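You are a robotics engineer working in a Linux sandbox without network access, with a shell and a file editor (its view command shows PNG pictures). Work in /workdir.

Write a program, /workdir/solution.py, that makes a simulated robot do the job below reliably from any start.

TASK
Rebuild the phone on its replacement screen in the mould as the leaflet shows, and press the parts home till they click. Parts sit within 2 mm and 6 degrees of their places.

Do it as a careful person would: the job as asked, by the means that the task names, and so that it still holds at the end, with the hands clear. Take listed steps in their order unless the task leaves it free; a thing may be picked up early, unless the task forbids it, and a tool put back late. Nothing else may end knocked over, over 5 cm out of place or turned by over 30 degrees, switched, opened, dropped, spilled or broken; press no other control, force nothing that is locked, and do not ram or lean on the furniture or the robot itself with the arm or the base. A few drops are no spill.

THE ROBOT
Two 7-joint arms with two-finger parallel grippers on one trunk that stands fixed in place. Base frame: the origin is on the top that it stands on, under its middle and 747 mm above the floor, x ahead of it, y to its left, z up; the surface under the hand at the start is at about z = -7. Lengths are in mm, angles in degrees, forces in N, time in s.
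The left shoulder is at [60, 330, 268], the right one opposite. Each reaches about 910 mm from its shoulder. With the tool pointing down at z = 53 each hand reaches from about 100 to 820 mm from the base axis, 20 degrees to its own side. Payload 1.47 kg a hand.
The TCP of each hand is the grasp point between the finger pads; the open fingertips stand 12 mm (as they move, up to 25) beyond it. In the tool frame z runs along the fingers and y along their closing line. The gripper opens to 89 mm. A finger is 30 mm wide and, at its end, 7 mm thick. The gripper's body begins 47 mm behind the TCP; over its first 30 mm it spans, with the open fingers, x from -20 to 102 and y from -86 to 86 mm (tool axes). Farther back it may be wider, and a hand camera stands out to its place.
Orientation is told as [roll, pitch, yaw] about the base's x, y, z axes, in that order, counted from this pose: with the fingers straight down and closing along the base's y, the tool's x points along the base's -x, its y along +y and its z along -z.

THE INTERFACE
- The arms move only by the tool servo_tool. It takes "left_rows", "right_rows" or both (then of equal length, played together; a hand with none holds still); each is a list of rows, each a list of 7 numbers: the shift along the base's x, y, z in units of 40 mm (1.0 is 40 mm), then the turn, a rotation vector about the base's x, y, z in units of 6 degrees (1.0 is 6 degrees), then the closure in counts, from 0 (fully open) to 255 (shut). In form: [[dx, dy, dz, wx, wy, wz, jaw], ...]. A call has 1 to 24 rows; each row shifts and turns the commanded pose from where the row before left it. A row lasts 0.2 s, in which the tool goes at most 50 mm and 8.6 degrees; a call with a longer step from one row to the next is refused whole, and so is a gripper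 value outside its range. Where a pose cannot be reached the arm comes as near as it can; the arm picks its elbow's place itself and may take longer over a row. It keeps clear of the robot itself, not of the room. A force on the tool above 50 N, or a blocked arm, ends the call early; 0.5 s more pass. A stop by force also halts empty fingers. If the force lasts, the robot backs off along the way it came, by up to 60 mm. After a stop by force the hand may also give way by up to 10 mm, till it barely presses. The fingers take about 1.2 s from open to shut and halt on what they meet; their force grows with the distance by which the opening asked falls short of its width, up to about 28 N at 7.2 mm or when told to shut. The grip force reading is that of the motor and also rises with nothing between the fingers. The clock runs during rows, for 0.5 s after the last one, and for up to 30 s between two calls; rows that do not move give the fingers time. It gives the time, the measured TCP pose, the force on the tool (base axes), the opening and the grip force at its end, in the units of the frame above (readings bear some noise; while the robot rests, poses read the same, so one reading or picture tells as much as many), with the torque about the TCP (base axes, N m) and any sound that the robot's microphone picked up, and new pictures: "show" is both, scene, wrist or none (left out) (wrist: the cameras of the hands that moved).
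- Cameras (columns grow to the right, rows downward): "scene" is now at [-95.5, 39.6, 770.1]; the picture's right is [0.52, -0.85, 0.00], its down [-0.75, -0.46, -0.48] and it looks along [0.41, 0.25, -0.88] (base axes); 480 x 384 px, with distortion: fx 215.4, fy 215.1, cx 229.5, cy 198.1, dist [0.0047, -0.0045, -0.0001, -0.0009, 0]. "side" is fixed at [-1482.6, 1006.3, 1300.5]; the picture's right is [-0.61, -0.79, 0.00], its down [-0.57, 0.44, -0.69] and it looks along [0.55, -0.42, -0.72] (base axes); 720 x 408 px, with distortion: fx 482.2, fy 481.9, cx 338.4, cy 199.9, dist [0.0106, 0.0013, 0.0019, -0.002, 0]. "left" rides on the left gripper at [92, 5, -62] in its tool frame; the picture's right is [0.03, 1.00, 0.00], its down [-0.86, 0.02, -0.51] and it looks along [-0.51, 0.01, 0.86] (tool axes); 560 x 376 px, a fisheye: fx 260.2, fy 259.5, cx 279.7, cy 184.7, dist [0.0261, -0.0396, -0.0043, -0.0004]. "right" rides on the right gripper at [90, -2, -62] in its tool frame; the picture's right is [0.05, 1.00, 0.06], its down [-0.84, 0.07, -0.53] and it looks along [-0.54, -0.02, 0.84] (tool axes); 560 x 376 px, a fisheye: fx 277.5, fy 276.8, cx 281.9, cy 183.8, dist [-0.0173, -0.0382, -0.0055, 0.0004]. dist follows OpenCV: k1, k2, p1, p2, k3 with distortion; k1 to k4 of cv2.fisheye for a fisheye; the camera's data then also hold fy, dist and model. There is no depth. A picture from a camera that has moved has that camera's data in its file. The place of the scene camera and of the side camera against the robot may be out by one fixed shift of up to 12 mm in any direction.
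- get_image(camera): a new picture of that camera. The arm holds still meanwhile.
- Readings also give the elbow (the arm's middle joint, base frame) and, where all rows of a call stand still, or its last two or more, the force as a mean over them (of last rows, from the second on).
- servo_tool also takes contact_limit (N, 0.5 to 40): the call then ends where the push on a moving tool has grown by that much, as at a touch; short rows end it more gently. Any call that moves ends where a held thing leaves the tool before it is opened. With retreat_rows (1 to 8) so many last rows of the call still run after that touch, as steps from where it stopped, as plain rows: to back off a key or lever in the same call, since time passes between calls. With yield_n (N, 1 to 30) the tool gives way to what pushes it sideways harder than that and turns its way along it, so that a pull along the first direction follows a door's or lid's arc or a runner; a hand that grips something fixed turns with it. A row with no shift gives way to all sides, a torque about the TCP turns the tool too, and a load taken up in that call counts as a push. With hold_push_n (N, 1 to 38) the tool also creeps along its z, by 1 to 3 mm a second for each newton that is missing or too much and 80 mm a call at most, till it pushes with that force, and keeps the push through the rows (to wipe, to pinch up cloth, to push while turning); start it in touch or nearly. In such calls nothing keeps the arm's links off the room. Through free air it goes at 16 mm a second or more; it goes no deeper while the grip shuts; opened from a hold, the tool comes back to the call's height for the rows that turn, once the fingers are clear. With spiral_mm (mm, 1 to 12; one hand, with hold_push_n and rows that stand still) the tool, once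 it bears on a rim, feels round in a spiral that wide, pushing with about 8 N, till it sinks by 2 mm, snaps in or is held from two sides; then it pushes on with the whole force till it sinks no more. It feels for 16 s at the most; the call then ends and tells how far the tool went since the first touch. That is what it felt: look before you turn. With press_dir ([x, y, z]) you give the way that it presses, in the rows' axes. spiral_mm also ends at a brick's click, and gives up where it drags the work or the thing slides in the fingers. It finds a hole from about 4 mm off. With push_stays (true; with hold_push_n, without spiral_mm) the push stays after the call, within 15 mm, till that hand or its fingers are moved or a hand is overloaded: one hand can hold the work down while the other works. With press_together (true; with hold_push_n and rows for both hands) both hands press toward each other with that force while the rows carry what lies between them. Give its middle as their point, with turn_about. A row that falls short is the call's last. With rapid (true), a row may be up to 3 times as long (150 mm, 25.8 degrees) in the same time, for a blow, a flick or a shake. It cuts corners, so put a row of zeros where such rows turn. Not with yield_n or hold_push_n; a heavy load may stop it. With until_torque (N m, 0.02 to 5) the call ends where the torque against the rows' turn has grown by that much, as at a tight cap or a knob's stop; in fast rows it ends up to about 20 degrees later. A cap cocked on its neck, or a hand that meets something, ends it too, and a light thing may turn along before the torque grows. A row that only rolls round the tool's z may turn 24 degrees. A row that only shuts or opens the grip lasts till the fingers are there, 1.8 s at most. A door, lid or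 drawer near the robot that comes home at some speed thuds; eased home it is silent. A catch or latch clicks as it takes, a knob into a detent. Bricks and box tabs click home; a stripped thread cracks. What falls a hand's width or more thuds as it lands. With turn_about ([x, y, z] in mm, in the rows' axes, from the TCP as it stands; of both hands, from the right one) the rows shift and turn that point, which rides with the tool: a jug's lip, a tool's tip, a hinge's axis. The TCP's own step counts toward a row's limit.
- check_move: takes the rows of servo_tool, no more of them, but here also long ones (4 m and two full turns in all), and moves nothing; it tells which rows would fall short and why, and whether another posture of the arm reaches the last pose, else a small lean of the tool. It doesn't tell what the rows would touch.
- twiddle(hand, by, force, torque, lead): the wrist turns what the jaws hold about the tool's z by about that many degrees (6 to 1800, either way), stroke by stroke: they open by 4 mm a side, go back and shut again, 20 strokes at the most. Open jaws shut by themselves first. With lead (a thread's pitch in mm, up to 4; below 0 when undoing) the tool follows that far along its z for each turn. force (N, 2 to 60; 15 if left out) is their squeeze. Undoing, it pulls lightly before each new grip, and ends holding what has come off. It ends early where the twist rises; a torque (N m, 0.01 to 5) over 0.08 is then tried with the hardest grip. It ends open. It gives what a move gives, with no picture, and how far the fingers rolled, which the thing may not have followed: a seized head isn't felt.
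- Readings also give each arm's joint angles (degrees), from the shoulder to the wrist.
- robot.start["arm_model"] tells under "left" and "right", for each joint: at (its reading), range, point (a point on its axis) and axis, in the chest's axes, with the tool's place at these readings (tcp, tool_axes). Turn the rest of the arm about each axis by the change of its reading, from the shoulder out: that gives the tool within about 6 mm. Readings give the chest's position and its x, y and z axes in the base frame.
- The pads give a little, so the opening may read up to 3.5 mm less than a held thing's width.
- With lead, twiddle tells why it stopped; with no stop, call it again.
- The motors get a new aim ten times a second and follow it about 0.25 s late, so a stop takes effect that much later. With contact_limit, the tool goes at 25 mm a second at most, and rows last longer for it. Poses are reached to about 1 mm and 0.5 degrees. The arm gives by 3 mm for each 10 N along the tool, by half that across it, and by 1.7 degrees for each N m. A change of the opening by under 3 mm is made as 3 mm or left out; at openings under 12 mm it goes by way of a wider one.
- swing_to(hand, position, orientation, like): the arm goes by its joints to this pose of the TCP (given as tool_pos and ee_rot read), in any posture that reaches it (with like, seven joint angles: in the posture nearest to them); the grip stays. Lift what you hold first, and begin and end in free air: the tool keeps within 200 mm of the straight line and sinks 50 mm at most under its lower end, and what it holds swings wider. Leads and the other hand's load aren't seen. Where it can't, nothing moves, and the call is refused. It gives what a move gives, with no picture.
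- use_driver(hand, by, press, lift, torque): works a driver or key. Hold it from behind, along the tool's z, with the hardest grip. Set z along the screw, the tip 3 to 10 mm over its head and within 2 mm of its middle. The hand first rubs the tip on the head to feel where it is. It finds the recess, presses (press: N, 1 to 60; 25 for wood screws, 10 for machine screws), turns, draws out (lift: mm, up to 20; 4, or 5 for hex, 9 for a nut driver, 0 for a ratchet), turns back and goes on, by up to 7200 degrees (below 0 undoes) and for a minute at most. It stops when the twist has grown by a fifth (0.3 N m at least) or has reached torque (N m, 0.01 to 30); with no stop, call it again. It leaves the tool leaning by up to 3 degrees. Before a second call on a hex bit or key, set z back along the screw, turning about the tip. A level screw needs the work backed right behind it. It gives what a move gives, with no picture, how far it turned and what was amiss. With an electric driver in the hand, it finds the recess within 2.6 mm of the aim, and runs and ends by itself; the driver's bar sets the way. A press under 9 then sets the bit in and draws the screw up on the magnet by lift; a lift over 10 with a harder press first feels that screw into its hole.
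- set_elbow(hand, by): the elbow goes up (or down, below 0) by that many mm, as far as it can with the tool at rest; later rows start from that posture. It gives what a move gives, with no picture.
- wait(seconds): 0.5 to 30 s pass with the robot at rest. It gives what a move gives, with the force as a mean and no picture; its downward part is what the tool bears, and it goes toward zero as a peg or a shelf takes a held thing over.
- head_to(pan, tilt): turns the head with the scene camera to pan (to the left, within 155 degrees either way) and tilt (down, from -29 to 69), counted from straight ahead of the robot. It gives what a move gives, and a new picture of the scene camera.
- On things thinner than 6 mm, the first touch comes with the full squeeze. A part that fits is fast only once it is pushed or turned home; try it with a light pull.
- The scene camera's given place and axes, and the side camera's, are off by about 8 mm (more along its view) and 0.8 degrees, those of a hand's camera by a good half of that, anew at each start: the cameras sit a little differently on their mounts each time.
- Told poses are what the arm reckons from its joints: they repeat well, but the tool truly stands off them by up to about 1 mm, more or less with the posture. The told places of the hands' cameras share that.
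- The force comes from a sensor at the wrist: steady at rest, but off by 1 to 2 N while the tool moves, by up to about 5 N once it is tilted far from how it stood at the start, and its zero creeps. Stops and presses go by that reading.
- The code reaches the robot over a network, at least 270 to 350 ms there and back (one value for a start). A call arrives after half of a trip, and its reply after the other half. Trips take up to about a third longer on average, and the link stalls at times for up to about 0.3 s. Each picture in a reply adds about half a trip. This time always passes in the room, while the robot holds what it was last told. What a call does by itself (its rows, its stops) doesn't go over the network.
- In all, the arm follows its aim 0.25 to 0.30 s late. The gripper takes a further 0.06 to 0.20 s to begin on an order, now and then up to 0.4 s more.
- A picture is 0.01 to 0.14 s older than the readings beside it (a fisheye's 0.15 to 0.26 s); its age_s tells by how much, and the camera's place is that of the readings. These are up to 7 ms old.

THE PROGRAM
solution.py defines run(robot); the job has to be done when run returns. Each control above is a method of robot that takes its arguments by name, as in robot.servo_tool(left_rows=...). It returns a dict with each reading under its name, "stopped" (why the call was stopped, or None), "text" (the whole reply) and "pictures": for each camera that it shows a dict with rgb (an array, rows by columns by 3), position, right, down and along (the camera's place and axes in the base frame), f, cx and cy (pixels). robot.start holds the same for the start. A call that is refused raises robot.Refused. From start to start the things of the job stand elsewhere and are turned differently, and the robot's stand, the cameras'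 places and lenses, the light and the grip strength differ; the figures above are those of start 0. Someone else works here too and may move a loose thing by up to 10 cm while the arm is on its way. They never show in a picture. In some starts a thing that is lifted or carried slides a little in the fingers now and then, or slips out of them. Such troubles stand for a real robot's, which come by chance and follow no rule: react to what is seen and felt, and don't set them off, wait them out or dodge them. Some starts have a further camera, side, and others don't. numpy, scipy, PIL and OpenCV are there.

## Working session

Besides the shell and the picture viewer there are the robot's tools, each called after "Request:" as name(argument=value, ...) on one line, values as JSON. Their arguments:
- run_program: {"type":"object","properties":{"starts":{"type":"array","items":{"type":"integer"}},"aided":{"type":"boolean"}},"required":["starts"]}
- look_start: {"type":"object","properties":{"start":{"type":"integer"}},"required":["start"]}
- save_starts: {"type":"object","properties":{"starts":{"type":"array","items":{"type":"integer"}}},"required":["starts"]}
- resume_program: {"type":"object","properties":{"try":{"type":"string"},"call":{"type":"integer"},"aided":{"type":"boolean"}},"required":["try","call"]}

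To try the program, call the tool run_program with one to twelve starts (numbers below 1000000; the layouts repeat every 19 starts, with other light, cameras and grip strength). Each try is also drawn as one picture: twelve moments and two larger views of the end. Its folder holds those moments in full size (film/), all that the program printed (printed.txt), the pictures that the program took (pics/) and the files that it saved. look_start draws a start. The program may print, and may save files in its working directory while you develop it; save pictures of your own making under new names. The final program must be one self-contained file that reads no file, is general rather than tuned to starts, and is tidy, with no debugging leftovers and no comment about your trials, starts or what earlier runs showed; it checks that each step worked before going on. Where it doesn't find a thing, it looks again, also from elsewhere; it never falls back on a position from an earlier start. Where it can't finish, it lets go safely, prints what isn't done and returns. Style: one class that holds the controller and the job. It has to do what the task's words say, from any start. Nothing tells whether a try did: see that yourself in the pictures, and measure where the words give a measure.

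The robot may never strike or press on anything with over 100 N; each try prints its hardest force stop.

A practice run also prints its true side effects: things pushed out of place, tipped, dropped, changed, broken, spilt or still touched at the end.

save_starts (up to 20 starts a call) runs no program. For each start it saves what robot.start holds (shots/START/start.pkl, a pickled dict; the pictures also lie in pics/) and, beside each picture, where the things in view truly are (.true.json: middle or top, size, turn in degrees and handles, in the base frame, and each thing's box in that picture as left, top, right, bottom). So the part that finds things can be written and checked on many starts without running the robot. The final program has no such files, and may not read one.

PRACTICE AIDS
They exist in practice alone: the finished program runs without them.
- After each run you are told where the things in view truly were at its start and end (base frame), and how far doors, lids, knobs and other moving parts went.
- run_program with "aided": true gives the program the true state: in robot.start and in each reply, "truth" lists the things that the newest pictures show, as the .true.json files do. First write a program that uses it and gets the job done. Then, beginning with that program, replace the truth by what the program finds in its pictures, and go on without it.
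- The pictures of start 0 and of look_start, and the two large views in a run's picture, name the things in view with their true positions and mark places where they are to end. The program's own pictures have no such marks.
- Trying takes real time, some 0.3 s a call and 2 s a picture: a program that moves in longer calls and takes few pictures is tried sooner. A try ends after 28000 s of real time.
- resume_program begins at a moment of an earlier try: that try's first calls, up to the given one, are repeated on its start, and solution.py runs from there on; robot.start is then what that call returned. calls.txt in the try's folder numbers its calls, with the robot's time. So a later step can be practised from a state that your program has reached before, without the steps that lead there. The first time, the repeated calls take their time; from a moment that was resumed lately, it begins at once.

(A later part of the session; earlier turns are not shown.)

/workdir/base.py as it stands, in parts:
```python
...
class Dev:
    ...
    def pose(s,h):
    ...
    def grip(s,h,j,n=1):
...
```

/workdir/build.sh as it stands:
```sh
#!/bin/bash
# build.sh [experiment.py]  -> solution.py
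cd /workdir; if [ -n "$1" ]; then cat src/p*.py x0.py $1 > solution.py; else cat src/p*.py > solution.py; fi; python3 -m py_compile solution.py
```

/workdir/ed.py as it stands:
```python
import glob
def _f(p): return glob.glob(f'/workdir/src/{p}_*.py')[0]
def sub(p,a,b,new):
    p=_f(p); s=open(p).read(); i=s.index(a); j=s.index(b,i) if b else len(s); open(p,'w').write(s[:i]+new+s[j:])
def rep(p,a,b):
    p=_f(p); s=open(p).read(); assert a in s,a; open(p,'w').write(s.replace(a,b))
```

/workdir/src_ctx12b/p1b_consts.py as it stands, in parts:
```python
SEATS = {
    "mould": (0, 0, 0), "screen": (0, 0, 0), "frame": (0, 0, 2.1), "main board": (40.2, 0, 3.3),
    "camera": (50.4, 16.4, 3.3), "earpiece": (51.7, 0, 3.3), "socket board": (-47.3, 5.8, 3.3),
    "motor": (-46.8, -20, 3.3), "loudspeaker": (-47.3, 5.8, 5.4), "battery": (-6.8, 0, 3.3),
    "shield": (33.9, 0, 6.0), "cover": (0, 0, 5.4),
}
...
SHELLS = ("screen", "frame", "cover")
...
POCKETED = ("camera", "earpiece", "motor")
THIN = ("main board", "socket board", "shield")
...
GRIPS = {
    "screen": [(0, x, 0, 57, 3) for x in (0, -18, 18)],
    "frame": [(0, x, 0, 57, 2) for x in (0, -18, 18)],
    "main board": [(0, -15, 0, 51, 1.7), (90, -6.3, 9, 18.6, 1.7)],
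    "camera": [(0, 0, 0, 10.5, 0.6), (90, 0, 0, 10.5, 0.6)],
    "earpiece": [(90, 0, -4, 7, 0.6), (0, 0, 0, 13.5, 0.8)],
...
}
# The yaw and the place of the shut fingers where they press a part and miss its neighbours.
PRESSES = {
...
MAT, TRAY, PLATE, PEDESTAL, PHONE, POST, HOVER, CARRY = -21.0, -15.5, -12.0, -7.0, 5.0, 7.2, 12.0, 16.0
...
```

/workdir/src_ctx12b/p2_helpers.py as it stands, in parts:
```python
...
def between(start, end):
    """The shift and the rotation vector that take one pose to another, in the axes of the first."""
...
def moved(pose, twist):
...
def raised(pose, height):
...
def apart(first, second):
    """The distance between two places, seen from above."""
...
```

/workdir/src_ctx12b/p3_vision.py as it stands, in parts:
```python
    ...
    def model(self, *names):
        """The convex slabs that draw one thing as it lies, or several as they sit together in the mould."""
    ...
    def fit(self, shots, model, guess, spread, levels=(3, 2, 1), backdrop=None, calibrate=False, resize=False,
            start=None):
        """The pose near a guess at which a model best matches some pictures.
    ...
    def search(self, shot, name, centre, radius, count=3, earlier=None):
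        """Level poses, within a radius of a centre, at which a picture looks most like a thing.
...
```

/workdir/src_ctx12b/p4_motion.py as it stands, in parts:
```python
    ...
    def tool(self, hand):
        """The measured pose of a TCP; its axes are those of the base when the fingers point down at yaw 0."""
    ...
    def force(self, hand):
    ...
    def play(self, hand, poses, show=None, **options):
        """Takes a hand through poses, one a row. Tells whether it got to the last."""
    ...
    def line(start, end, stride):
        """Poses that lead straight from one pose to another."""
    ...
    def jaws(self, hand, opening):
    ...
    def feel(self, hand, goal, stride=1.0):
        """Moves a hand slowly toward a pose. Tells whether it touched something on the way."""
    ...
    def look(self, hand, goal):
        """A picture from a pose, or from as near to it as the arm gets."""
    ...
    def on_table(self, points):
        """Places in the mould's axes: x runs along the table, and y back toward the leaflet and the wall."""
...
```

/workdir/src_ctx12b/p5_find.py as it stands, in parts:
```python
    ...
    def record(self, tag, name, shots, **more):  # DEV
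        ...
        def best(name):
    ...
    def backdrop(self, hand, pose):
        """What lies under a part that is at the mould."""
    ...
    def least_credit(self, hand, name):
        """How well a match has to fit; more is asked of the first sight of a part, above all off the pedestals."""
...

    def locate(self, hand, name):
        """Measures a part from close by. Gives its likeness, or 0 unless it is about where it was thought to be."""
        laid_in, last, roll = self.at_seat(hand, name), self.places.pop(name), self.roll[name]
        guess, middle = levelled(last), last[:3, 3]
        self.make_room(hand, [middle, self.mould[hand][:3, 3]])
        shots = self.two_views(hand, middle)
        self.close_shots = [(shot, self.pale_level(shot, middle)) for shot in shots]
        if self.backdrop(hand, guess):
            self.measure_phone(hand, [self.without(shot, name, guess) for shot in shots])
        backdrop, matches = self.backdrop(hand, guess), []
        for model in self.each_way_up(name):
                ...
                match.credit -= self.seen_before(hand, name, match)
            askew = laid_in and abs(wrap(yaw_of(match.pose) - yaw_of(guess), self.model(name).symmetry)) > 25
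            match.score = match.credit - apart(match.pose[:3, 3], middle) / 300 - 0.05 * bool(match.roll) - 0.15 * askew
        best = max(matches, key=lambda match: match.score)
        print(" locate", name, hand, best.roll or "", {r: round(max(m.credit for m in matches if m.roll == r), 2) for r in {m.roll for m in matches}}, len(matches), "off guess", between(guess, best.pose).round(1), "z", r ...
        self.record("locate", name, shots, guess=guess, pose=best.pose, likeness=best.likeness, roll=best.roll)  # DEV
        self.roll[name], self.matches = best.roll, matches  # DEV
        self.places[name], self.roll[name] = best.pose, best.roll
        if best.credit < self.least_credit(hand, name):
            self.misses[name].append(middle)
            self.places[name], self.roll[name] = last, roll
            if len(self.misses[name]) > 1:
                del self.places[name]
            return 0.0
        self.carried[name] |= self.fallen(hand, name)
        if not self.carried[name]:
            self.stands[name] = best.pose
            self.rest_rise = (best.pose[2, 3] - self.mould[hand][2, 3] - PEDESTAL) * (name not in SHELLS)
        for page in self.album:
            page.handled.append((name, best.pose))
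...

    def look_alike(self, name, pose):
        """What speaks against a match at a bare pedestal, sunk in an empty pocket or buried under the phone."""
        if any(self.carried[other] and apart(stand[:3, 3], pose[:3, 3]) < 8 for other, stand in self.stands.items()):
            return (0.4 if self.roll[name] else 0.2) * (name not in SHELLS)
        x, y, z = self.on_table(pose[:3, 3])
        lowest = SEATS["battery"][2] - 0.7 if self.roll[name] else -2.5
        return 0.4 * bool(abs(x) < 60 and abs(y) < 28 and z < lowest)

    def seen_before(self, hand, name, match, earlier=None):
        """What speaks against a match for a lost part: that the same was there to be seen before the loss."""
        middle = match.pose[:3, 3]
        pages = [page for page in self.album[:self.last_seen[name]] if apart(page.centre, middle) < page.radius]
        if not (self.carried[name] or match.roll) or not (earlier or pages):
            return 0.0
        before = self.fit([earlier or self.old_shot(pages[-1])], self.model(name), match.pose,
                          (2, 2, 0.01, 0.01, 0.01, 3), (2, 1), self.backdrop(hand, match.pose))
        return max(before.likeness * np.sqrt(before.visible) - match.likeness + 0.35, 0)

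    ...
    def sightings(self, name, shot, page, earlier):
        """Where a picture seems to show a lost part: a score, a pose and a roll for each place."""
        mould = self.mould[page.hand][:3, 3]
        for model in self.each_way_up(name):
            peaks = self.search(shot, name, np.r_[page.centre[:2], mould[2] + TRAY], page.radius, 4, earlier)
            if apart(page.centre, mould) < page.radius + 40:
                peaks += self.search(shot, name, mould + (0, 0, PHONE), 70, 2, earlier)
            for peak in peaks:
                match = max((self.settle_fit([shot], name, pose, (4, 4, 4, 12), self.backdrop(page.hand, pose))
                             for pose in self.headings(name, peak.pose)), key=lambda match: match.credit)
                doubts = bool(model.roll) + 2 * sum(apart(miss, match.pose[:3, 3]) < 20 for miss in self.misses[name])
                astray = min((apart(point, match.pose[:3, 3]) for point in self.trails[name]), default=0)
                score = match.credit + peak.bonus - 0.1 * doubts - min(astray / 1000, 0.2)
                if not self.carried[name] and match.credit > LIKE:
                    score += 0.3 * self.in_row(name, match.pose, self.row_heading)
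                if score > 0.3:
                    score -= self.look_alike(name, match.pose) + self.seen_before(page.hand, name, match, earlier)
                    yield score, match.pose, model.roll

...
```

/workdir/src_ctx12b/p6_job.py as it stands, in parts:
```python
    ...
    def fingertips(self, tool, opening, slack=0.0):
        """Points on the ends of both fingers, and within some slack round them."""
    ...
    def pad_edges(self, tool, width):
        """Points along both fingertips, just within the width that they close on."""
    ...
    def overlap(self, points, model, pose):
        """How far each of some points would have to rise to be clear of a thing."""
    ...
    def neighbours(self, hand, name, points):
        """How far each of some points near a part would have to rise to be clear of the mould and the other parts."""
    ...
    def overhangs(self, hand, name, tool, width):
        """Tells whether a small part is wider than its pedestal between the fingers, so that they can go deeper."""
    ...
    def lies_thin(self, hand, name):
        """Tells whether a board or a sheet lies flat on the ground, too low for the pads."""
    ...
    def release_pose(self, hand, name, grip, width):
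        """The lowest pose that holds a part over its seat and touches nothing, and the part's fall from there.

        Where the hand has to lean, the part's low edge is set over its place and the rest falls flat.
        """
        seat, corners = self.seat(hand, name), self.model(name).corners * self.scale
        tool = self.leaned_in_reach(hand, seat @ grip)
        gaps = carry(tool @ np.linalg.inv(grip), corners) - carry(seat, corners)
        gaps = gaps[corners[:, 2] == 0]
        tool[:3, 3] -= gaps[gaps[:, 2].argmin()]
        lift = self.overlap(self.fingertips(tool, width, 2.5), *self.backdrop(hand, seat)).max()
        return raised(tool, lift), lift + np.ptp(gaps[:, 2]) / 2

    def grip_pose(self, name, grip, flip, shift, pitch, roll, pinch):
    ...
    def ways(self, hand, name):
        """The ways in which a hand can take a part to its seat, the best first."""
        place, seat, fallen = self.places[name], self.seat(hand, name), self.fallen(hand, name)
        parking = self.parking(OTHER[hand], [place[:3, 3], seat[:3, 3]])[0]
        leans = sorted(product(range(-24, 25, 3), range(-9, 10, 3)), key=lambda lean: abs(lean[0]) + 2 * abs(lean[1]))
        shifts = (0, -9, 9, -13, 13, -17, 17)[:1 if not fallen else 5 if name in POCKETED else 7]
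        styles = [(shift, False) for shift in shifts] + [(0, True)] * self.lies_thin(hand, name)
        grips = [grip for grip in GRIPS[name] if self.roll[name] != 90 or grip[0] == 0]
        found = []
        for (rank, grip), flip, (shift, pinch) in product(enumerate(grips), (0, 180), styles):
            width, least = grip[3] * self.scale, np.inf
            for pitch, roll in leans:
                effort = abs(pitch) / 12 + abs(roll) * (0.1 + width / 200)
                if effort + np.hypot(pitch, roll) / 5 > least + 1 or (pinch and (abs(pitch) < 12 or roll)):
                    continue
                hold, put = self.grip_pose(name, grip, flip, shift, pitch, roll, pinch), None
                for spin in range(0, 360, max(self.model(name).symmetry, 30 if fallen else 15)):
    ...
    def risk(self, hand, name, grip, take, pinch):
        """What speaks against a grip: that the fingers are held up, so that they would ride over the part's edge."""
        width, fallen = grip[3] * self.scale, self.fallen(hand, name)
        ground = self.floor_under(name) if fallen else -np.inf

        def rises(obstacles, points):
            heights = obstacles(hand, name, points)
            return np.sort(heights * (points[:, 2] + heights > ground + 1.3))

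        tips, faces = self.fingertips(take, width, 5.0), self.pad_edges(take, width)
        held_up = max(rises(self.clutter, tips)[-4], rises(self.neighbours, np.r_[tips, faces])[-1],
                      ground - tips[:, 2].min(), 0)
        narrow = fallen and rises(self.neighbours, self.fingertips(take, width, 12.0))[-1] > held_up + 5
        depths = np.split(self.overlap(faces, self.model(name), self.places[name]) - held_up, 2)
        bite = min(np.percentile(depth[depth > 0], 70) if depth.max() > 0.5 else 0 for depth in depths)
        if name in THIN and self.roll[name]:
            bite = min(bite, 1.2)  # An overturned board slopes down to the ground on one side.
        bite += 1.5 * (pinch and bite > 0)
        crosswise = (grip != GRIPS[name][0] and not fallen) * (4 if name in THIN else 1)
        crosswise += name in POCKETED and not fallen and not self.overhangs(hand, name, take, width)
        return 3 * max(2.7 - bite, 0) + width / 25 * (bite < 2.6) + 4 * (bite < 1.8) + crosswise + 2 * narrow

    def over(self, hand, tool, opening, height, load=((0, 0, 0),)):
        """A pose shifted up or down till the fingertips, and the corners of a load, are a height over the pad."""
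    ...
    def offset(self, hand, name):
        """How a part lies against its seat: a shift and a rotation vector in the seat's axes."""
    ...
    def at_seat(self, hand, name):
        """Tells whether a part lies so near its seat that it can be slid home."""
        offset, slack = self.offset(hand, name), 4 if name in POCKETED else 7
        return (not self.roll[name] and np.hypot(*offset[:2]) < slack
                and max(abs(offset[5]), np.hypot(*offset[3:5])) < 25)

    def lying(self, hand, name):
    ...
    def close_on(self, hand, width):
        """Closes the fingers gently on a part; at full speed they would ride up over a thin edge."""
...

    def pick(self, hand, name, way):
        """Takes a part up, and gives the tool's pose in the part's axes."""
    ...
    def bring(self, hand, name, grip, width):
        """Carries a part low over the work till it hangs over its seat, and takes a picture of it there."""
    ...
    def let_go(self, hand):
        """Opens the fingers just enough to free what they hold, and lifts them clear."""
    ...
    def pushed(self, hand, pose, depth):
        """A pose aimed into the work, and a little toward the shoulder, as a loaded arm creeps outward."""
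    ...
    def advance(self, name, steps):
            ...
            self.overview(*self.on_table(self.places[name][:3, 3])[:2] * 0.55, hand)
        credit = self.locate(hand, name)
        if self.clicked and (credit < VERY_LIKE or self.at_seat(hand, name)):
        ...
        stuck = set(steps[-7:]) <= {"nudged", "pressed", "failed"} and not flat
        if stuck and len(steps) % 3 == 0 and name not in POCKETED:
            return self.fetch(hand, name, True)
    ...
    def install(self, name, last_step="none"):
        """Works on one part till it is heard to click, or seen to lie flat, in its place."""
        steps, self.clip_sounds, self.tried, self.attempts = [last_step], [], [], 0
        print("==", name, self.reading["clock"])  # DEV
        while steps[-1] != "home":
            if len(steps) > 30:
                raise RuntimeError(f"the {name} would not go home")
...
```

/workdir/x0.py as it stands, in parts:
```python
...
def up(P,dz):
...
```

```bash
cd /workdir && N=75 W=150 ./lg.sh 062_start3005 camera earpiece | tail -n +6; python3 tr.py 062_start3005 camera 14 | tail -n +4
```

```text
 L l 180 {0: .3,90: .1,180: .68} 18 [.4 1.6 -.3 5.2 2.8 -2.1] z 4.19
 way left (0,180,9,0,0,0,.1,0) 4.0 risk .0 r 297 245
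 ll .57 1.0 [-.06 -.05 .] grip True [.07 -1. 5.36] 10.8 .0 [-1.7 1.1 3.6] lifted .0 [.1 . .]
TA: the fingers missed the camera.
 L r 180 {0: .31,90: .18,180: .5} 18 [-1. -1.3 .3 -1.7 -2.5 5.] z 4.91
 L r 180 {0: .3,90: .18,180: .57} 18 [-.8 -1.3 -.3 -.7 -1.8 3.] z 4.33
 way right (0,0,-9,90,0,0,.1,0) 1.7 risk .8 r 506 615
 ll .51 1.0 [.04 -.08 .03] |the force on the tool passed its limit at 50 N
grip True [-2.05 -3.07 6.34] 10.8 .0 [.2 .5 .1] lifted .0 [-.2 .3 -.2]
TA: the fingers missed the camera.
 L r 180 {0: .36,90: .18,180: .39} 16 [1.3 -1. -.6 -14.1 7.8 -174.5] z 3.71
 sighting 10 .78 [116. -131. 4.] 180
 L r 180 {0: .05,90: .27,180: .62} 14 [.7 -1. 2.7 .3 4. .8] z -12.5
 way right (1,180,-13,270,0,0,.1,0) 1.4 risk .0 r 220 625
 ll .43 1.0 [. .32 -.] grip True [-.27 -.06 -.69] 10.8 .0 [. .5 .3] lifted .0 [. -.3 -.1]
TA: the fingers missed the camera.
 L r 180 {0: .06,90: .29,180: .6} 14 [. -1. -1.1 . -. .3] z -13.57
 way right (0,0,-13,180,0,0,.1,0) 2.4 risk .0 r 219 617
 rest ('right',4) -2.7 touch 25 .84 slid [-17.3 -1.9 .] [-17. -1.5 -6.4 -.1] [-.7 . .7]
 L r 180 {0: .02,90: .21,180: .61} 14 [-16.3 -7.2 .6 . -. -.5] z -13.0
 sighting 9 .81 [71. -88. 3.] 180
 L r 180 {0: .04,90: .23,180: .61} 14 [.9 .3 3.2 -.6 2. 1.] z -12.3
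 no way (0,0,-13,180,0,0,.1,0)
 no way (1,180,-13,270,0,0,.1,0)
 no way (0,180,-13,0,0,0,.1,0)
 no way (0,180,-13,0,3,0,.1,3)
 no way (1,180,-13,270,3,0,.4,3)
 no way (0,0,-13,180,3,0,.4,3)
 no way (0,180,13,180,0,0,.1,0)
 no way (0,0,13,0,0,0,.1,0)
 no way (1,180,13,90,0,0,.1,0)
 no way (1,180,-13,270,0,3,.1,3)
 no way (0,180,-13,0,0,-3,.7,3)
 no way (0,0,-13,180,0,-3,.7,3)
 no way (1,180,-13,270,0,-3,.8,3)
 no way (0,0,-13,180,0,3,.7,3)
 no way (0,0,13,0,-3,0,.1,3)
 no way (0,180,-13,0,0,3,.7,3)
 rest ('right',3) 3.2 touch 17 -1.04 slid [-3.7 16.6 .] [-.8 1.3 1.3 -.] [.6 -.1 5.8]
 L r 180 {0: .0,90: .3,180: .58} 14 [-16.7 .4 -1. . -. -1.3] z -13.28
 way right (0,0,-13,180,0,0,.1,0) .9 risk .0 r 256 617
 ll .47 1.0 [.1 .02 .] grip False [-.51 -.88 -1.4] 10.8 .0 [.5 .6 1.1] lifted .0 [-.1 -.1 .2]
TA: the fingers missed the camera.
 L r 180 {0: .04,90: .24,180: .59} 14 [.3 -.6 .4 -. -. .9] z -12.88
 way right (1,180,-13,270,0,0,.1,0) .9 risk .0 r 256 625
 rest ('right',4) -.2 touch 20 .19 slid [-25.2 1.5 -.] [-25.4 2.3 -7.4 -.] [.9 1.1 .8]
 |right hand out of reach,approached as far as the arm can: row 2 (row 2: the arm would meet the robot's body; short by 2.0 mm and 4.0 degrees)
 L r 180 {0: .0,90: .21,180: .62} 14 [-6.9 -26.9 -1.3 . . -.7] z -14.16
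 L r 180 {0: .06,90: .24,180: .6} 14 [-.1 .2 1.5 -. -. 1.] z -12.65
 way right (0,0,-13,180,0,0,.1,0) .9 risk .0 r 254 617
 ll .48 1.0 [-.18 -.01 -.01] grip False [.46 .47 -1.53] 10.8 .0 [.8 .8 1.2] lifted .0 [.1 .1 -.2]
TA: the fingers missed the camera.
 L r 180 {0: .07,90: .21,180: .6} 14 [. .1 1. -. -. -.5] z -11.66
 sighting 15 .68 [350. 188. 6.] 180
 L l 90 {0: -.07,90: .13,180: .15} 14 [3.8 -.3 -9.3 . -. 15.9] z -22.69
 sighting 14 .7 [319. 185. 25.] 0
 L r 180 {0: .41,90: .13,180: .48} 18 [-2.9 1.2 .7 11.4 -.7 10.2] z 7.0
 sighting 16 .66 [290. 195. 24.] 180
 L l 180 {0: .09,90: .04,180: .28} 18 [11.3 -1.9 -4.5 -. -. .9] z .66
 sighting 10 .77 [102. -118. 4.] 180
 L r 180 {0: .05,90: .24,180: .63} 14 [1. -7.3 2. 1. 2.4 .1] z -13.4
 way right (1,180,-13,270,0,0,.1,0) 1.2 risk .0 r 225 625
 ll .51 1.0 [. -.15 .01] grip True [-.61 -.27 -.54] 10.8 .0 [.6 .8 .9] lifted .0 [-.2 .2 .]
TA: the fingers missed the camera.
 L r 180 {0: .04,90: .25,180: .62} 14 [.1 -.1 .6 . -. 1.2] z -12.75
 way right (0,180,-13,0,0,0,.1,0) 2.4 risk .0 r 225 609
 rest ('right',2) 1.6 TA: the fingers do not feel the camera.
 L r 180 {0: .06,90: .26,180: .64} 14 [-.1 -.3 -.1 .4 1.7 .4] z -12.85
 way right (0,180,-13,0,0,0,.1,0) 2.6 risk .0 r 225 609
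 ll .5 1.0 [.31 .01 -.] grip True [-.28 .31 -1.59] 10.8 .0 [.9 .6 .6] lifted .0 [-.2 .1 .1]
26 649.6 locate camera | [276.0, 125.0, 26.0] [50. 19.  7.] -38.0 177
29 722.3 locate camera | [273.0, 124.0, 26.0] [53. 17.  7.] -35.0 177
```

```bash
cd /workdir && cat > u86.py <<'EOF'
# every pick from a pedestal: outcome
import glob,re,sys,collections
import numpy as np
lo=int(sys.argv[1]); cnt=collections.Counter(); Z=collections.defaultdict(list)
for f in sorted(glob.glob('runs/*/log.txt')):
    if int(f[5:8])<lo: continue
    txt=open(f).read(); txt=re.sub(r' +\| [0-9.]+ [^\n]*\n','',txt)
    for blk in txt.split('\n== ')[1:]:
        part=' '.join(blk.split('\n')[0].split()[:-1])
        m=re.search(r'way (\w+) (\([^)]*\))[^\n]*\n[^\n]*grip (True|False) \[([^\]]*)\] (\S+) (\S+) \[([^\]]*)\] +lifted (\S+) \[([^\]]*)\]\n([^\n]*)\n([^\n]*)',blk)
        if not m: continue
        cnt[part]+=1; z=float(m[4].split()[2]); Z[part].append((z,float(m[6])-float(m[5])))
        if 'Trying' in m[10]:
            cnt[part+' miss']+=1
            print(f[5:18],part,m[2].replace(' ',''),m[3][0],'z',z,'w',m[5],m[6],m[8],'F',m[9].split()[2],'|',re.sub(r'\s+',' ',m[10])[14:40],'|',re.sub(r'\s+',' ',m[11])[-52:])
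print(dict(cnt))
for p in('camera','earpiece','motor','loudspeaker'): print(p,'z',np.percentile([v[0] for v in Z[p]],[0,10,50,90,100]).round(2),'dw',np.percentile([v[1] for v in Z[p]],[0,10,50,90,100]).round(2))
EOF
python3 u86.py 55
```

```text
055_start2025 camera (0,0,0,90,0,0,4.7,1) F z 0.7 w 10.6 10.6 10.6 F -0.2 | the camera did not get to  |  sighting 0 1.25 [234. 197. -1.] 0
056_start2006 cover (1,180,0,0,0,-6,8.3,9) T z 6.99 w 57.6 56.2 0.0 F 4.1 | the fingers missed the cov | 0.8} 5 off guess [ 1.6 -22.2 3.7 0. 0. 0. ] z -11.13
056_start2008 shield (0,0,0,0,0,0,3.6,7) F z 2.62 w 51.0 49.3 0.0 F 0.2 | the fingers missed the shi | 11} 4 off guess [ 0.3 3.4 -0.6 -0. -0. -0.5] z -5.23
059_start1032 cover (0,0,0,0,0,0,0.0,0) F z 0.43 w 58.4 58.8 58.5 F 0.1 | the cover did not get to t |  sighting 0 1.05 [291. 251. 25.] 0
062_start3007 motor (0,180,0,0,-3,0,13.5,32) T z 2.64 w 9.6 17.6 17.6 F -0.2 | the fingers missed the mot |  elbow left 35 [ 0.1 0.3 0.3 -0. 0. -0. ]
062_start3009 screen (1,0,0,0,-3,0,0.0,3) T z 3.39 w 56.0 53.6 0.0 F -0.2 | the fingers missed the scr | 0.86} 2 off guess [ 0.3 1. -0.1 0. -0. -0.7] z -4.89
062_start3015 socket board (0,0,0,0,0,0,12.7,14) F z -0.16 w 35.3 35.2 35.2 F 0. | the socket board did not g |  sighting 0 1.0 [230. 70. -1.] 0
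062_start3015 motor (0,180,0,0,-3,0,6.1,22) F z -0.34 w 9.8 0.0 0.0 F 0.2 | the fingers missed the mot | 01} 16 off guess [ 9.3 0.4 -9.5 0. -0. 1. ] z -14.65
{'screen': 36, 'frame': 36, 'main board': 36, 'camera': 36, 'earpiece': 35, 'socket board': 33, 'motor': 32, 'camera miss': 1, 'loudspeaker': 24, 'battery': 24, 'shield': 24, 'cover': 23, 'cover miss': 2, 'shield miss': 1, 'motor miss': 2, 'screen miss': 1, 'socket board miss': 1}
camera z [-1.35 -0.9  -0.18  0.65  1.46] dw [-0.2  0.   0.2  0.4  0.4]
earpiece z [-1.   -0.56  0.38  0.96  1.86] dw [-0.5  -0.4  -0.3  -0.14  0.  ]
motor z [-1.69 -0.87 -0.2   0.67  2.64] dw [-9.8  -0.4  -0.2   0.19  8.  ]
loudspeaker z [-0.86 -0.37  0.2   1.12  1.56] dw [-0.2  -0.07  0.1   0.27  0.4 ]
```

```bash
cd /workdir && cp -r src src_ctx13_before && N=22 W=170 ./lg.sh 062_start3009 screen frame; N=14 W=150 ./lg.sh 062_start3015 motor loudsp;  N=14 W=150 ./lg.sh 062_start3015 cover zzz; grep -n -B3 "50 N" runs/062_start3011/log.txt | cut -c1-150
```

```text
== screen 196.7
 L l {0: .88} 2 [.3 -2.4 2.2 . . -2.7] z -4.76
 way left (1,0,0,0,-3,0,.0,3) 2.0 risk 1.0 r 206 289
 ll .87 1.0 [.04 . -.] |the held thing left the tool
grip True [-.56 -.64 3.39] 56.0 53.6 [. -.9 3.6] lifted .0 [.1 .6 -.2]
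TA: the fingers missed the screen.
 L l {0: .86} 2 [.3 1. -.1 . -. -.7] z -4.89
 way left (0,0,0,0,-3,3,.0,4) 2.4 risk .0 r 198 296
 ll .87 1.0 [.01 -.27 -.] grip True [.15 -1.11 6.38] 56.0 54.7 [1.7 2.2 4.9] lifted .0 [. -.3 .]
TA: the fingers missed the screen.
 L l {0: .86} 2 [.4 1.8 .1 . . -.8] z -4.84
 way left (0,180,0,0,3,-3,.0,4) 3.9 risk .0 r 196 296
 ll .83 1.0 [-.31 -.02 .02] grip True [.5 1.56 6.68] 56.0 54.3 [1.5 1.6 4.1] lifted .0 [-.1 .3 .]
TA: the fingers missed the screen.
 L l {0: .86} 2 [.6 1.3 -.1 . -. -.5] z -4.94
 way left (1,180,0,0,0,-3,.0,3) 4.4 risk 1.0 r 201 289
 ll .78 1.0 [-.65 .27 .05] grip True [.17 .55 6.04] 56.0 54.7 [1.4 1.3 3.7] lifted .0 [-.3 -.1 .]
TA: the fingers missed the screen.
 L l {0: .85} 2 [.4 1.7 .3 . -. -.1] z -4.68
 way left (2,180,0,0,0,-6,.0,6) 4.7 risk 1.0 r 188 305
 ll .87 1.0 [-.07 .31 .03] grip False [.08 2.14 2.57] 56.0 56.4 [2. 1.7 4.6] lifted 56.4 [.4 .1 -.2]
 held .76 .96 [-1.61 -.7 -.21 -. -. -.96] put 0 True [.32 .51 4.45] fall .0
== motor 1046.0
 L r {0: .93} 2 [.5 .8 2.1 . -. -1.7] z -5.2
 way right (0,180,0,0,-3,0,6.1,22) 8.6 risk .0 r 271 618
 ll .88 1.0 [.67 .7 -.] grip False [.46 .44 -.34] 9.8 .0 [-.4 -.2 -.5] lifted .0 [.1 . .2]
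TA: the fingers missed the motor.
 L r {0: .92,90: .38,180: .01} 16 [9.3 .4 -9.5 . -. 1.] z -14.65
 way right (0,180,13,60,0,0,5.1,23) 8.5 risk .0 r 285 616
 ll .88 1.0 [.13 .07 .] grip True [-.67 .92 -.47] 9.8 9.6 [-.5 . -.2] lifted 9.6 [.1 -.3 -.2]
 held .53 .78 [.1 .43 -.02 . . .] put 4 False [-.4 .65 -.96] fall 5.8
 L r {0: .87,90: -.07,180: .15} 6 [.6 .9 -.6 . . -9.] z 3.92
 offset [.6 .28 .58 -. -. -.04]
 rest ('right',2) 2.9 touch 24 .35 pressed [-1. -2. 10.] [.4 .38 -.05] False
 L r {0: .87,90: -.22,180: .11} 6 [.2 -. .2 . . -2.8] z 4.05
 offset [.84 .18 .71 -. -. .22]
== cover 1988.0
 L l {0: .7} 4 [1. -9.6 -13.8 -. -. -.9] z -20.6
 way left (2,180,0,0,-6,0,5.6,10) 5.6 risk .0 r 313 174
 ll .42 1.0 [-.52 -.32 -.01] TA: something is in the way of the cover.
 L l {0: .88} 4 [.7 -17.1 9.1 . -. -177.5] z -11.51
 way left (2,0,0,0,9,0,3.2,11) 6.3 risk 1.0 r 271 174
 ll .75 1.0 [.4 .32 -.08] grip False [-.94 .32 .2] 58.3 58.0 [-.8 .5 .3] lifted 58.0 [-.1 -.4 -.1]
 held .8 .98 [.29 .11 -.09 . -. .24] put 1 False [-.17 .09 .83] fall 3.7
 L l {0: .8} 2 [-.3 -.6 -.4 . . .4] z 6.0
 offset [-.86 -.57 .49 -. .01 .41]
 rest ('left',2) 2.0 touch 17 .06 slid [-1.1 -.8 -.4] [-.4 .6 1. -.4] [-.6 .9 4.]
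 L l {0: .81} 2 [-.3 -.8 -.3 . . -.] z 6.16
 offset [-.33 -.8 .65 -. .01 .01]
 rest ('left',2) 2.0 touch 16 .59 |heard: snap
134- locate loudspeaker right  {0: 0.83, 180: -0.29} 4 off guess [ 0.5  0.3 -0.8  0.  -0.   3.5] z 5.86
135-  offset [-0.25  0.25  0.58 -0.02  0.01  3.33] phone [0.2  0.17 0.05]
136-  rest ('right', 2) 0.0  touch 0 1.83      | 1075.0 heard: snap
137:     | 1075.0 stopped in row 2 (right hand): the force on the tool passed its limit at 50 N (the readings are from after the stop); the commanded 
```

```bash
cd /workdir && cat e_drop.py e_stop.py; grep -n "def __init__" -A24 src/p3_vision.py; sed -n 222,233p src/p6_job.py; cat smoke.py | head -40; cat t6.py
```

```text
class PhoneBuilder(PhoneBuilder):
    cut = False
    dropped = ()

    def bring(self, hand, name, grip, width):
        self.cut = name not in self.dropped and int(self.reading["clock"] * 10) % 3 > 0 and self.polar("left", self.mould["left"][:3, 3])[0] > 190
        self.dropped += (name,)
        return super().bring(hand, name, grip, width)

    def play(self, hand, poses, show=None, **options):
        if self.cut:
            self.cut = False
            rng = np.random.default_rng(int(self.reading["clock"] * 10))
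            far = [k for k, p in enumerate(poses) if apart(p[:3, 3], poses[0][:3, 3]) > 1 and apart(p[:3, 3], poses[-1][:3, 3]) > 1]
            k = int(rng.integers(far[0], far[-1] + 3))
            rows = self.rows_to(hand, poses[:k + 3])
            for row in rows[k - 1:]:
                row[6] = int(255 * (1 - (self.opening(hand) + 10) / FULL_OPENING))
            if len(rows) > 24:
                self.note(self.robot.servo_tool(**{hand + "_rows": rows[:-24]}))
            self.note(self.robot.servo_tool(**{hand + "_rows": rows[-24:]}))
            self.aim[hand] = self.tool(hand)
            self.jaw[hand] = rows[-1][6]
            print("FORCED DROP", k, len(poses))
            return False
        return super().play(hand, poses, show, **options)

    def install(self, name, *a):
        try:
            super().install(name, *a)
        except (RuntimeError, LookupError) as e:
            print("!!! NOT SEATED", name, e)
            if name in ("screen", "frame"): raise
            self.recover(self.working); self.roll[name] = 0; self.places.pop(name, None)

    def check_loose_parts(self):
        pass
class Lab(PhoneBuilder):
    def install(self, name, *a):
        if name == "loudspeaker": raise LookupError("lab end")
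        super().install(name, *a)
PhoneBuilder = Lab
        """A pose near a hemmed-in part to which it can be slid, with more room for the fingers."""
        place, corners = levelled(self.places[name]), self.model(name).corners * self.scale
        floor = raised(place, self.floor_under(name) + 2 - place[2, 3])
        body, room = (carry(floor, lattice(corners.min(0) - margin, corners.max(0) + margin, (15, 15, 1)) * (1, 1, 0))
                      for margin in (0, 14))
        options = []
        for bearing in range(0, 360, 30):
            key = (name, "slide", bearing // 60)
            effort = self.resting_poses(hand, name, self.places[name], bearing)[0].cost / 3 + 2 * self.tried.count(key)
            for distance in (10, 17, 25):
                step = turn([0, 0, bearing]) @ (distance, 0, 0)
                goal = place[:3, 3] + step
# offline run through advance() with recorded pictures and a mock arm
from rec import *
import io,contextlib
def mock(B,shots,width):
    B.reading=dict(B.robot.start); B.reading['stopped']=None; B.reading['clock']=0
    def put(h,p): B.aim[h]=p.copy(); B.reading[h+'_tool_pos']=p[:3,3].copy(); B.reading[h+'_ee_rot']=Rot.from_matrix(p[:3,:3]).as_euler('xyz',degrees=True)
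    def play(h,poses,show=None,**k):
        if not poses: return True
        rows=np.array(B.rows_to(h,poses)); assert np.isfinite(rows).all() and np.linalg.norm(rows[:,:3],axis=1).max()<1.25 and np.linalg.norm(rows[:,3:6],axis=1).max()<8.6/6
        put(h,poses[-1]); B.reading[h+'_gripper_width']=max(88.8*(1-B.jaw[h]/255),width); return True
    def feel(h,goal,stride=1.0):
        hit=stride==1.0 and not width; put(h,S.raised(goal,6*hit)); return hit
    B.play,B.feel=play,feel; B.make_room=lambda h,p: setattr(B,'working',h); B.two_views=lambda h,t: shots; B.can_go=lambda *a: True
    B.shot=lambda h: shots[0]; B.record=lambda *a,**k: None; B.hand_for=lambda n: (S.PhoneBuilder.hand_for(B,n),shots[0].camera)[1]
    put(shots[0].camera,shots[1].tool)
def case(run,name,k,width=0,carried=False,times=1,snag=False):
    R=records(run); rs=[r for r in R if r['tag']=='locate' and r['name']==name]; r=rs[k]; B,shots=restore(r)
    mock(B,shots,width); B.places={name:r['guess']}; B.stands={name:rs[0]['guess']}; B.carried={n:carried for n in S.ORDER}; B.misses[name]=[]; B.tried=[]; B.clip_sounds=[]; B.attempts=0
    B.rest_rise=float(np.clip(rs[0]['pose'][2,3]-r['mould'][2,3]-S.PEDESTAL,-1.2,2))
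    B.force=(lambda h: np.array([0,0,-3.*(B.jaw[h]==255)])) if snag else (lambda h: np.zeros(3))
    for _ in range(times):
        o=io.StringIO()
        with contextlib.redirect_stdout(o):
            try: res=B.advance(name,['none','looked'])
            except RuntimeError as e: res=str(e)
        print(run,name,k,'->',res,'|',' / '.join(' '.join(l.split())[:95] for l in o.getvalue().split('\n')[:2]))
if __name__=='__main__':
    case('053_start1034','main board',0,49.3); case('053_start1034','camera',1,carried=True); case('053_start1034','camera',3,carried=True)
    case('053_start1031','camera',1,carried=True); case('053_start1034','camera',8,carried=True)
    case('053_start1030','motor',0,9.6,snag=True); case('053_start1030','motor',2,9.6,carried=True); case('053_start1031','motor',0,9.6,times=2)
from leafs import *
MM=pickle.load(open('moulds.pkl','rb'))
for s in map(int,sys.argv[1:]):
    T=truth(s); B=fake(s); B.mould={h:MM[s].copy() for h in S.HANDS}; B.scales={h:T['middle frame']['size'][0]/120 for h in S.HANDS}
    for h in S.HANDS: B.aim[h]=S.pose_at(B.around(h,300,0,470))
    B.places={k:S.pose_at([*T[n]['centre'][:2],MM[s][2,3]-7.2],T[n]['yaw']) for k,n in NAMES.items() if n in T}; B.stands=dict(B.places)
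    o=[]; t=time.time()
    for n in S.ORDER:
        if n in B.places:
            h=B.hand_for(n); B.working=h; w=B.ways(h,n)
            if not w or any(w[0].note[k] for k in (0,4,5,7)): o.append('%s %s '%(n[:4],h[0])+('%.0f: g%d p%d r%d f%g t%d'%(w[0].cost,w[0].note[0],*w[0].note[4:]) if w else 'NONE'))
            B.places[n]=B.seat(h,n); B.fallen=lambda *a: False; h=B.hand_for(n); r=B.resting_poses(h,n,B.seat(h,n))[0]; del B.fallen
            if r.cost>1.5: o.append('[%s %s q%d c%.0f t%d]'%(n[:4],h[0],r.key[3],r.cost,S.tilt_of(r.pose)))
            del B.places[n]
        B.seated.append(n)
    print(s,'%.0fs'%(time.time()-t),' | '.join(o).replace(' p0','').replace(' r0','').replace(' g0',''))
```

```bash
cd /workdir && grep -h -o "lifted [0-9.]* \[[^]]*\]" runs/05[6-9]*/log.txt runs/062*/log.txt | sed 's/[][]/ /g' | awk '{print $5}' | sort -n | uniq -c | head -8; grep -n "def __init__" -A26 src/p2*.py src/p3*.py | cut -d- -f3- | head -50; sed -n 1,40p u82.py
```

```text
      2 -0.9
      4 -0.8
     11 -0.7
     16 -0.6
     19 -0.5
     35 -0.4
     42 -0.3
     55 -0.2
src/p2_helpers.py:116:    def __init__(self, robot):
        self.robot = robot
        self.reading = robot.start
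        self.aim = {hand: self.tool(hand) for hand in HANDS}
        self.jaw = {hand: 0 for hand in HANDS}
        self.scales = {hand: 1.0 for hand in HANDS}
        self.mount = {camera: np.eye(4) for camera in HANDS + ("scene",)}
        self.gain = {camera: np.ones(3, np.float32) for camera in self.mount}
        self.models = {}
        self.mould = {}
        self.phone = np.eye(4)
        self.places = {}
        self.stands = {}
        self.row_heading = 0.0
        self.rest_rise = 0.0
        self.album = []
        self.close_shots = []
        self.last_seen = {name: 0 for name in ORDER}
        self.trails = {name: [] for name in ORDER}
        self.misses = {name: [] for name in ORDER}
        self.roll = {name: 0 for name in SHAPES}
        self.carried = {name: False for name in ORDER}
        self.seated = []
        self.attempts = 0
        self.tried = []
        self.clip_sounds = []
        self.working = HANDS[0]
# u82.py run name k ... : top view of the best planned grip over the obstacle heights
from smoke import *
def draw(run,name,k):
    R=records(run); rs=[r for r in R if r['tag']=='locate' and r['name']==name]; r=rs[k]; B,shots=restore(r)
    mock(B,shots,0); h=r['hand']; B.places={name:r['pose']}; B.stands={name:rs[0]['guess']}; B.carried={n:True for n in S.ORDER}; B.tried=[]; B.rest_rise=0
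    B.close_shots=[(s,B.pale_level(s,r['pose'][:3,3])) for s in shots]
    W=B.ways(h,name); w=W[0]; M=B.mould[h]; c=B.on_table(r['pose'][:3,3])
    print(run,[(x.note,round(x.cost,1),round(x.risk,1)) for x in W[:3]])
    g=np.arange(-30,30,.25); X,Y=np.meshgrid(g+c[0],g+c[1]); P=S.carry(M,np.c_[X.ravel(),Y.ravel(),np.full(X.size,-15.)])
    H=np.concatenate([B.overlap(p,*B.backdrop(h,r['pose'])) for p in np.array_split(P,30)]).reshape(X.shape)-15
    O=B.overlap(P,B.model(name),r['pose']).reshape(X.shape)
    im=cv2.applyColorMap(np.uint8(np.clip((H-2)/7,0,1)*255),cv2.COLORMAP_JET); im[O>0]=im[O>0]//2+127
    for op,col in((w.width,(0,0,0)),(max(w.width+8,15),(255,255,255))):
        T=B.on_table(B.fingertips(w.take,op))
        for x,y,z in T: cv2.circle(im,(int((x-c[0]+30)*4),int((y-c[1]+30)*4)),0,col,-1)
    print(' part',c.round(1),'tips z',T[:,2].min().round(1),T[:,2].max().round(1),'rise open',B.neighbours(h,name,B.fingertips(w.take,op)).max().round(1),'pad edges',B.neighbours(h,name,B.pad_edges(w.take,w.width)).max().round(1))
    row=[cv2.resize(im[::-1],(360,360),interpolation=cv2.INTER_NEAREST)]
    for s in shots:
        u,v=B.project(s,r['pose'][:3,3]).astype(int); row.append(cv2.resize(np.pad(s.lens['rgb'],((50,50),(50,50),(0,0)))[v:v+100,u:u+100,::-1],(360,360),interpolation=cv2.INTER_CUBIC))
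    return np.hstack(row)
a=sys.argv[1:]
cv2.imwrite('v/a.png',np.vstack([draw(a[i],a[i+1],int(a[i+2])) for i in range(0,len(a),3)]))
```

```bash
cd /workdir && python3 - <<'EOF'
from ed import *
sub('p6','    def pick(self, hand, name, way):','    def bring(', '''    def set_down(self, hand, pose):
        self.play(hand, self.line(self.aim[hand], pose, 1.5) + [pose] * 2, contact_limit=7.0)

    def lifts_freely(self, hand, rest):
        """Lifts a grip in small steps, and sets it down again if more than a part's weight hangs on it."""
        start = self.aim[hand]
        for height in (1.5, 3.0, 4.5, 6.5):
            if not self.play(hand, [raised(start, height)] * 2) or self.force(hand)[2] < rest[2] - 1.4:
                print("snag", height, (self.force(hand) - rest).round(1), end=" ")  # DEV
                self.set_down(hand, start)
                return False
        return True

    def last_look(self, hand, name, way, opening):
        """Brings the open fingers over a part, and sees that it still lies there."""
        place = way.take @ np.linalg.inv(way.grip)
        self.jaws(hand, opening)
        above = self.over(hand, way.take, opening, HOVER if place[2, 3] < self.mould[hand][2, 3] else CARRY + 9)
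        shot = self.look(hand, above)
        match = self.fit([shot], self.model(name), place, (0.5, 0.5, 0.01, 0.01, 0.01, 0.5), (2, 1),
                         self.backdrop(hand, place))
        print("  last look", round(match.likeness, 2), round(match.visible, 2), between(place, match.pose).round(2)[[0, 1, 5]], end=" ")  # DEV
        self.record("pre", name, [shot], guess=place, pose=match.pose, likeness=match.likeness)  # DEV
        self.blanks += [place[:3, 3]] * bool(match.likeness < 0.1)
        if match.likeness < 0.3 or np.abs(between(place, match.pose)).max() > 2.5:
            raise RuntimeError(f"the {name} is no longer seen where it was")

    def straddle(self, hand, name, way, opening):
        """Lowers the open fingers round a part. Tells whether they have come down on something."""
        fallen = self.fallen(hand, name)
        bottom = raised(way.take, -1.5 * fallen - 0.3 * self.overhangs(hand, name, way.take, way.width))
        beneath, beside = (self.neighbours(hand, name, points).max()
                           for points in (self.pad_edges(bottom, way.width), self.fingertips(bottom, opening)))
        if fallen and beneath > beside + 1.5:
            bottom = raised(bottom, beneath - 0.5)
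        touched = self.feel(hand, raised(way.take, 7), 3.0) or self.feel(hand, bottom)
        if not touched and self.tool(hand)[2, 3] > bottom[2, 3] + 0.45:
            touched = self.feel(hand, raised(bottom, -0.5))
        if touched and self.tool(hand)[2, 3] - way.take[2, 3] > max(6, self.model(name).corners[:, 2].max()):
            raise RuntimeError(f"something is in the way of the {name}")
        if touched and self.lies_thin(hand, name):
            self.play(hand, [self.pushed(hand, self.tool(hand), 1.0)] * 2)
        print("down", round(self.tool(hand)[2, 3] - way.take[2, 3], 1), end=" ")  # DEV
        return touched

    def pick(self, hand, name, way):
        """Takes a part up, and gives the tool's pose in the part's axes.

        Fingers that have caught the pedestal as well take hold again higher up.
        """
        opening = max(way.width + 8, 15.0)
        self.tried += way.keys
        self.last_look(hand, name, way, opening)
        rest = self.force(hand)
        touched = self.straddle(hand, name, way, opening)
        self.carried[name] = True
        for last_try in (False, True):
            self.close_on(hand, way.width)
            gripped, push = self.tool(hand), self.force(hand)[2] - rest[2]
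            print("grip", touched, between(way.take, gripped).round(2)[:3], round(way.width, 1), self.opening(hand), self.force(hand), end=" ")  # DEV
            free = (touched or last_try or self.opening(hand) < way.width + 1.2) and self.lifts_freely(hand, rest)
            if free or last_try:
                break
            self.jaws(hand, opening)
            self.play(hand, [raised(self.aim[hand], max(GRIPS[name][0][4], 1.3))] * 3)
        if free:
            self.jaws(hand, 0)
            print("lifted", self.opening(hand), (self.force(hand) - rest).round(1))  # DEV
            if abs(self.opening(hand) - way.width) < 2.5:
                return moved(way.grip, between(way.take, gripped) * (1, 0, 1, 0, 1, 0))
            if self.opening(hand) > 3:
                self.set_down(hand, gripped)
            elif push < 2 and gripped[2, 3] < way.take[2, 3] + 1:
                self.blanks.append(self.places[name][:3, 3])
        self.let_go(hand)
        raise RuntimeError(f"the fingers missed the {name}")

''')
rep('p6','''        Where the hand has to lean, the part's low edge is set over its place and the rest falls flat.
        """''','''        Where the hand has to lean, the part's low edge is set over its place and the rest falls flat.
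        """''')
rep('p6','''        lift = self.overlap(self.fingertips(tool, width, 2.5), *self.backdrop(hand, seat)).max()
        return raised(tool, lift), lift + np.ptp(gaps[:, 2]) / 2
''','''        lift, slope = self.overlap(self.fingertips(tool, width, 2.5), *self.backdrop(hand, seat)), np.ptp(gaps[:, 2])
        fall = max(lift.max() + slope / 2, 0 if self.roll[name] else LEAST_FALL.get(name, 0))
        return raised(tool, fall - slope / 2), fall
''')
rep('p1b','''# The yaw and the place of the shut fingers''','''# A part that meets its clip at the phone's end while it is still held jolts the loose parts out of their pockets.
LEAST_FALL = {"loudspeaker": 4.2}
# The yaw and the place of the shut fingers''')
rep('p1b','"camera": [(0, 0, 0, 10.5, 0.6), (90, 0, 0, 10.5, 0.6)],','"camera": [(0, 0, 0, 10.5, 0.6), (45, 0, 0, 14.3, 0.6)],')
rep('p6','''        grips = [grip for grip in GRIPS[name] if self.roll[name] != 90 or grip[0] == 0]
''','''        grips = [grip for grip in GRIPS[name] if grip[0] % (180 if self.roll[name] == 90 else 45 if fallen else 90) == 0]
''')
rep('p6','''        bite += 1.5 * (pinch and bite > 0)
''','''        bite += 1.5 * (pinch and bite > 0) - 0.8 * (fallen and tips[:, 2].min() + held_up > ground + 1.3)
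''')
rep('p6','''        crosswise = (grip != GRIPS[name][0] and not fallen) * (4 if name in THIN else 1)
''','''        crosswise = (grip != GRIPS[name][0] and not fallen) * (4 if name in THIN else 1) + 2.5 * (grip[0] == 45)
''')
rep('p6','''        offset, slack = self.offset(hand, name), 4 if name in POCKETED else 7
        return (not self.roll[name] and np.hypot(*offset[:2]) < slack
                and max(abs(offset[5]), np.hypot(*offset[3:5])) < 25)
''','''        offset, limits = self.offset(hand, name), (4, 25, 90) if name in POCKETED else (7, 25, 25)
        return not self.roll[name] and all(np.less((np.hypot(*offset[:2]), np.hypot(*offset[3:5]), abs(offset[5])), limits))
''')
rep('p6','if stuck and len(steps) % 3 == 0 and name not in POCKETED:','if stuck and len(steps) % 3 == 0 and (name not in POCKETED or abs(offset[5]) > 25):')
rep('p6','credit = self.locate(hand, name)','credit = self.locate(hand, name, steps[-1] != "looked")')
rep('p6','if len(steps) > 30:','if len(steps) > 40:')
rep('p6','steps, self.clip_sounds, self.tried, self.attempts = [last_step], [], [], 0','steps, self.clip_sounds, self.tried, self.blanks, self.attempts = [last_step], [], [], [], 0')
rep('p2','        self.tried = []\n','        self.tried = []\n        self.blanks = []\n')
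rep('p5','''    def locate(self, hand, name):
        """Measures a part from close by. Gives its likeness, or 0 unless it is about where it was thought to be."""
''','''    def locate(self, hand, name, tracked):
        """Measures a part from close by. Gives its likeness, or 0 unless it is about where it was thought to be.

        A part that has been tracked so far is not given up for one poor look.
        """
''')
rep('p5','''        if best.credit < self.least_credit(hand, name):
''','''        stayed = tracked and best.roll == roll != 0 and np.linalg.norm(best.pose[:3, 3] - middle) < 3
        if best.credit + 0.2 * stayed < self.least_credit(hand, name):
''')
rep('p5','if len(self.misses[name]) > 1:','if len(self.misses[name]) > 1 and not tracked:')
sub('p5','    def look_alike(','    def seen_before(','''    def look_alike(self, name, pose):
        """What speaks against a match at a bare pedestal, sunk in the phone, or where the fingers found nothing."""
        middle, rolled = pose[:3, 3], bool(self.roll[name])
        blanks = 0.3 * rolled * sum(apart(blank, middle) < 3 for blank in self.blanks)
        if any(self.carried[other] and apart(stand[:3, 3], middle) < 8 for other, stand in self.stands.items()):
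            return blanks + (0.4 if rolled else 0.2) * (name not in SHELLS)
        (x, y, z), backdrop = self.on_table(middle), self.backdrop(self.working, pose)
        sunk = abs(x) < 60 and abs(y) < 28 and z < (SEATS["battery"][2] - 0.7 if rolled else -2.5)
        return blanks + 0.4 * bool(sunk or (rolled and backdrop and self.overlap(middle[None], *backdrop)[0] > 2))

''')
rep('p5','min(astray / 1000, 0.2)','min(astray / 600, 0.35)')
EOF
./build.sh; awk 'length > 120 && !/# DEV$/ {print FILENAME": "FNR": "length}' src/*.py; python3 u82.py 062_start3005 camera 1 062_start3005 camera 3
```

```text
src/p6_job.py: 109: 121
src/p6_job.py: 255: 124
062_start3005 [((0, 180, 9, 0, 0, 0, 0.1, 0), np.float64(2.8), np.float64(0.0)), ((0, 180, -9, 180, 0, 0, 0.1, 0), np.float64(2.8), np.float64(0.0)), ((0, 180, 13, 0, 0, 0, 0.1, 0), np.float64(3.1), np.float64(0.0))]
 part [52.  18.9  4.2] tips z 1.7 6.2 rise open 3.4 pad edges 2.2
062_start3005 [((1, 0, 13, 270, -3, 0, 0.4, 3), np.float64(7.1), np.float64(4.8)), ((1, 180, -13, 270, 3, 0, 0.4, 3), np.float64(7.1), np.float64(4.8)), ((1, 0, -13, 90, 3, 0, 0.4, 3), np.float64(7.1), np.float64(4.8))]
 part [51.  18.6  4.3] tips z 3.1 6.1 rise open 3.1 pad edges 3.0
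```

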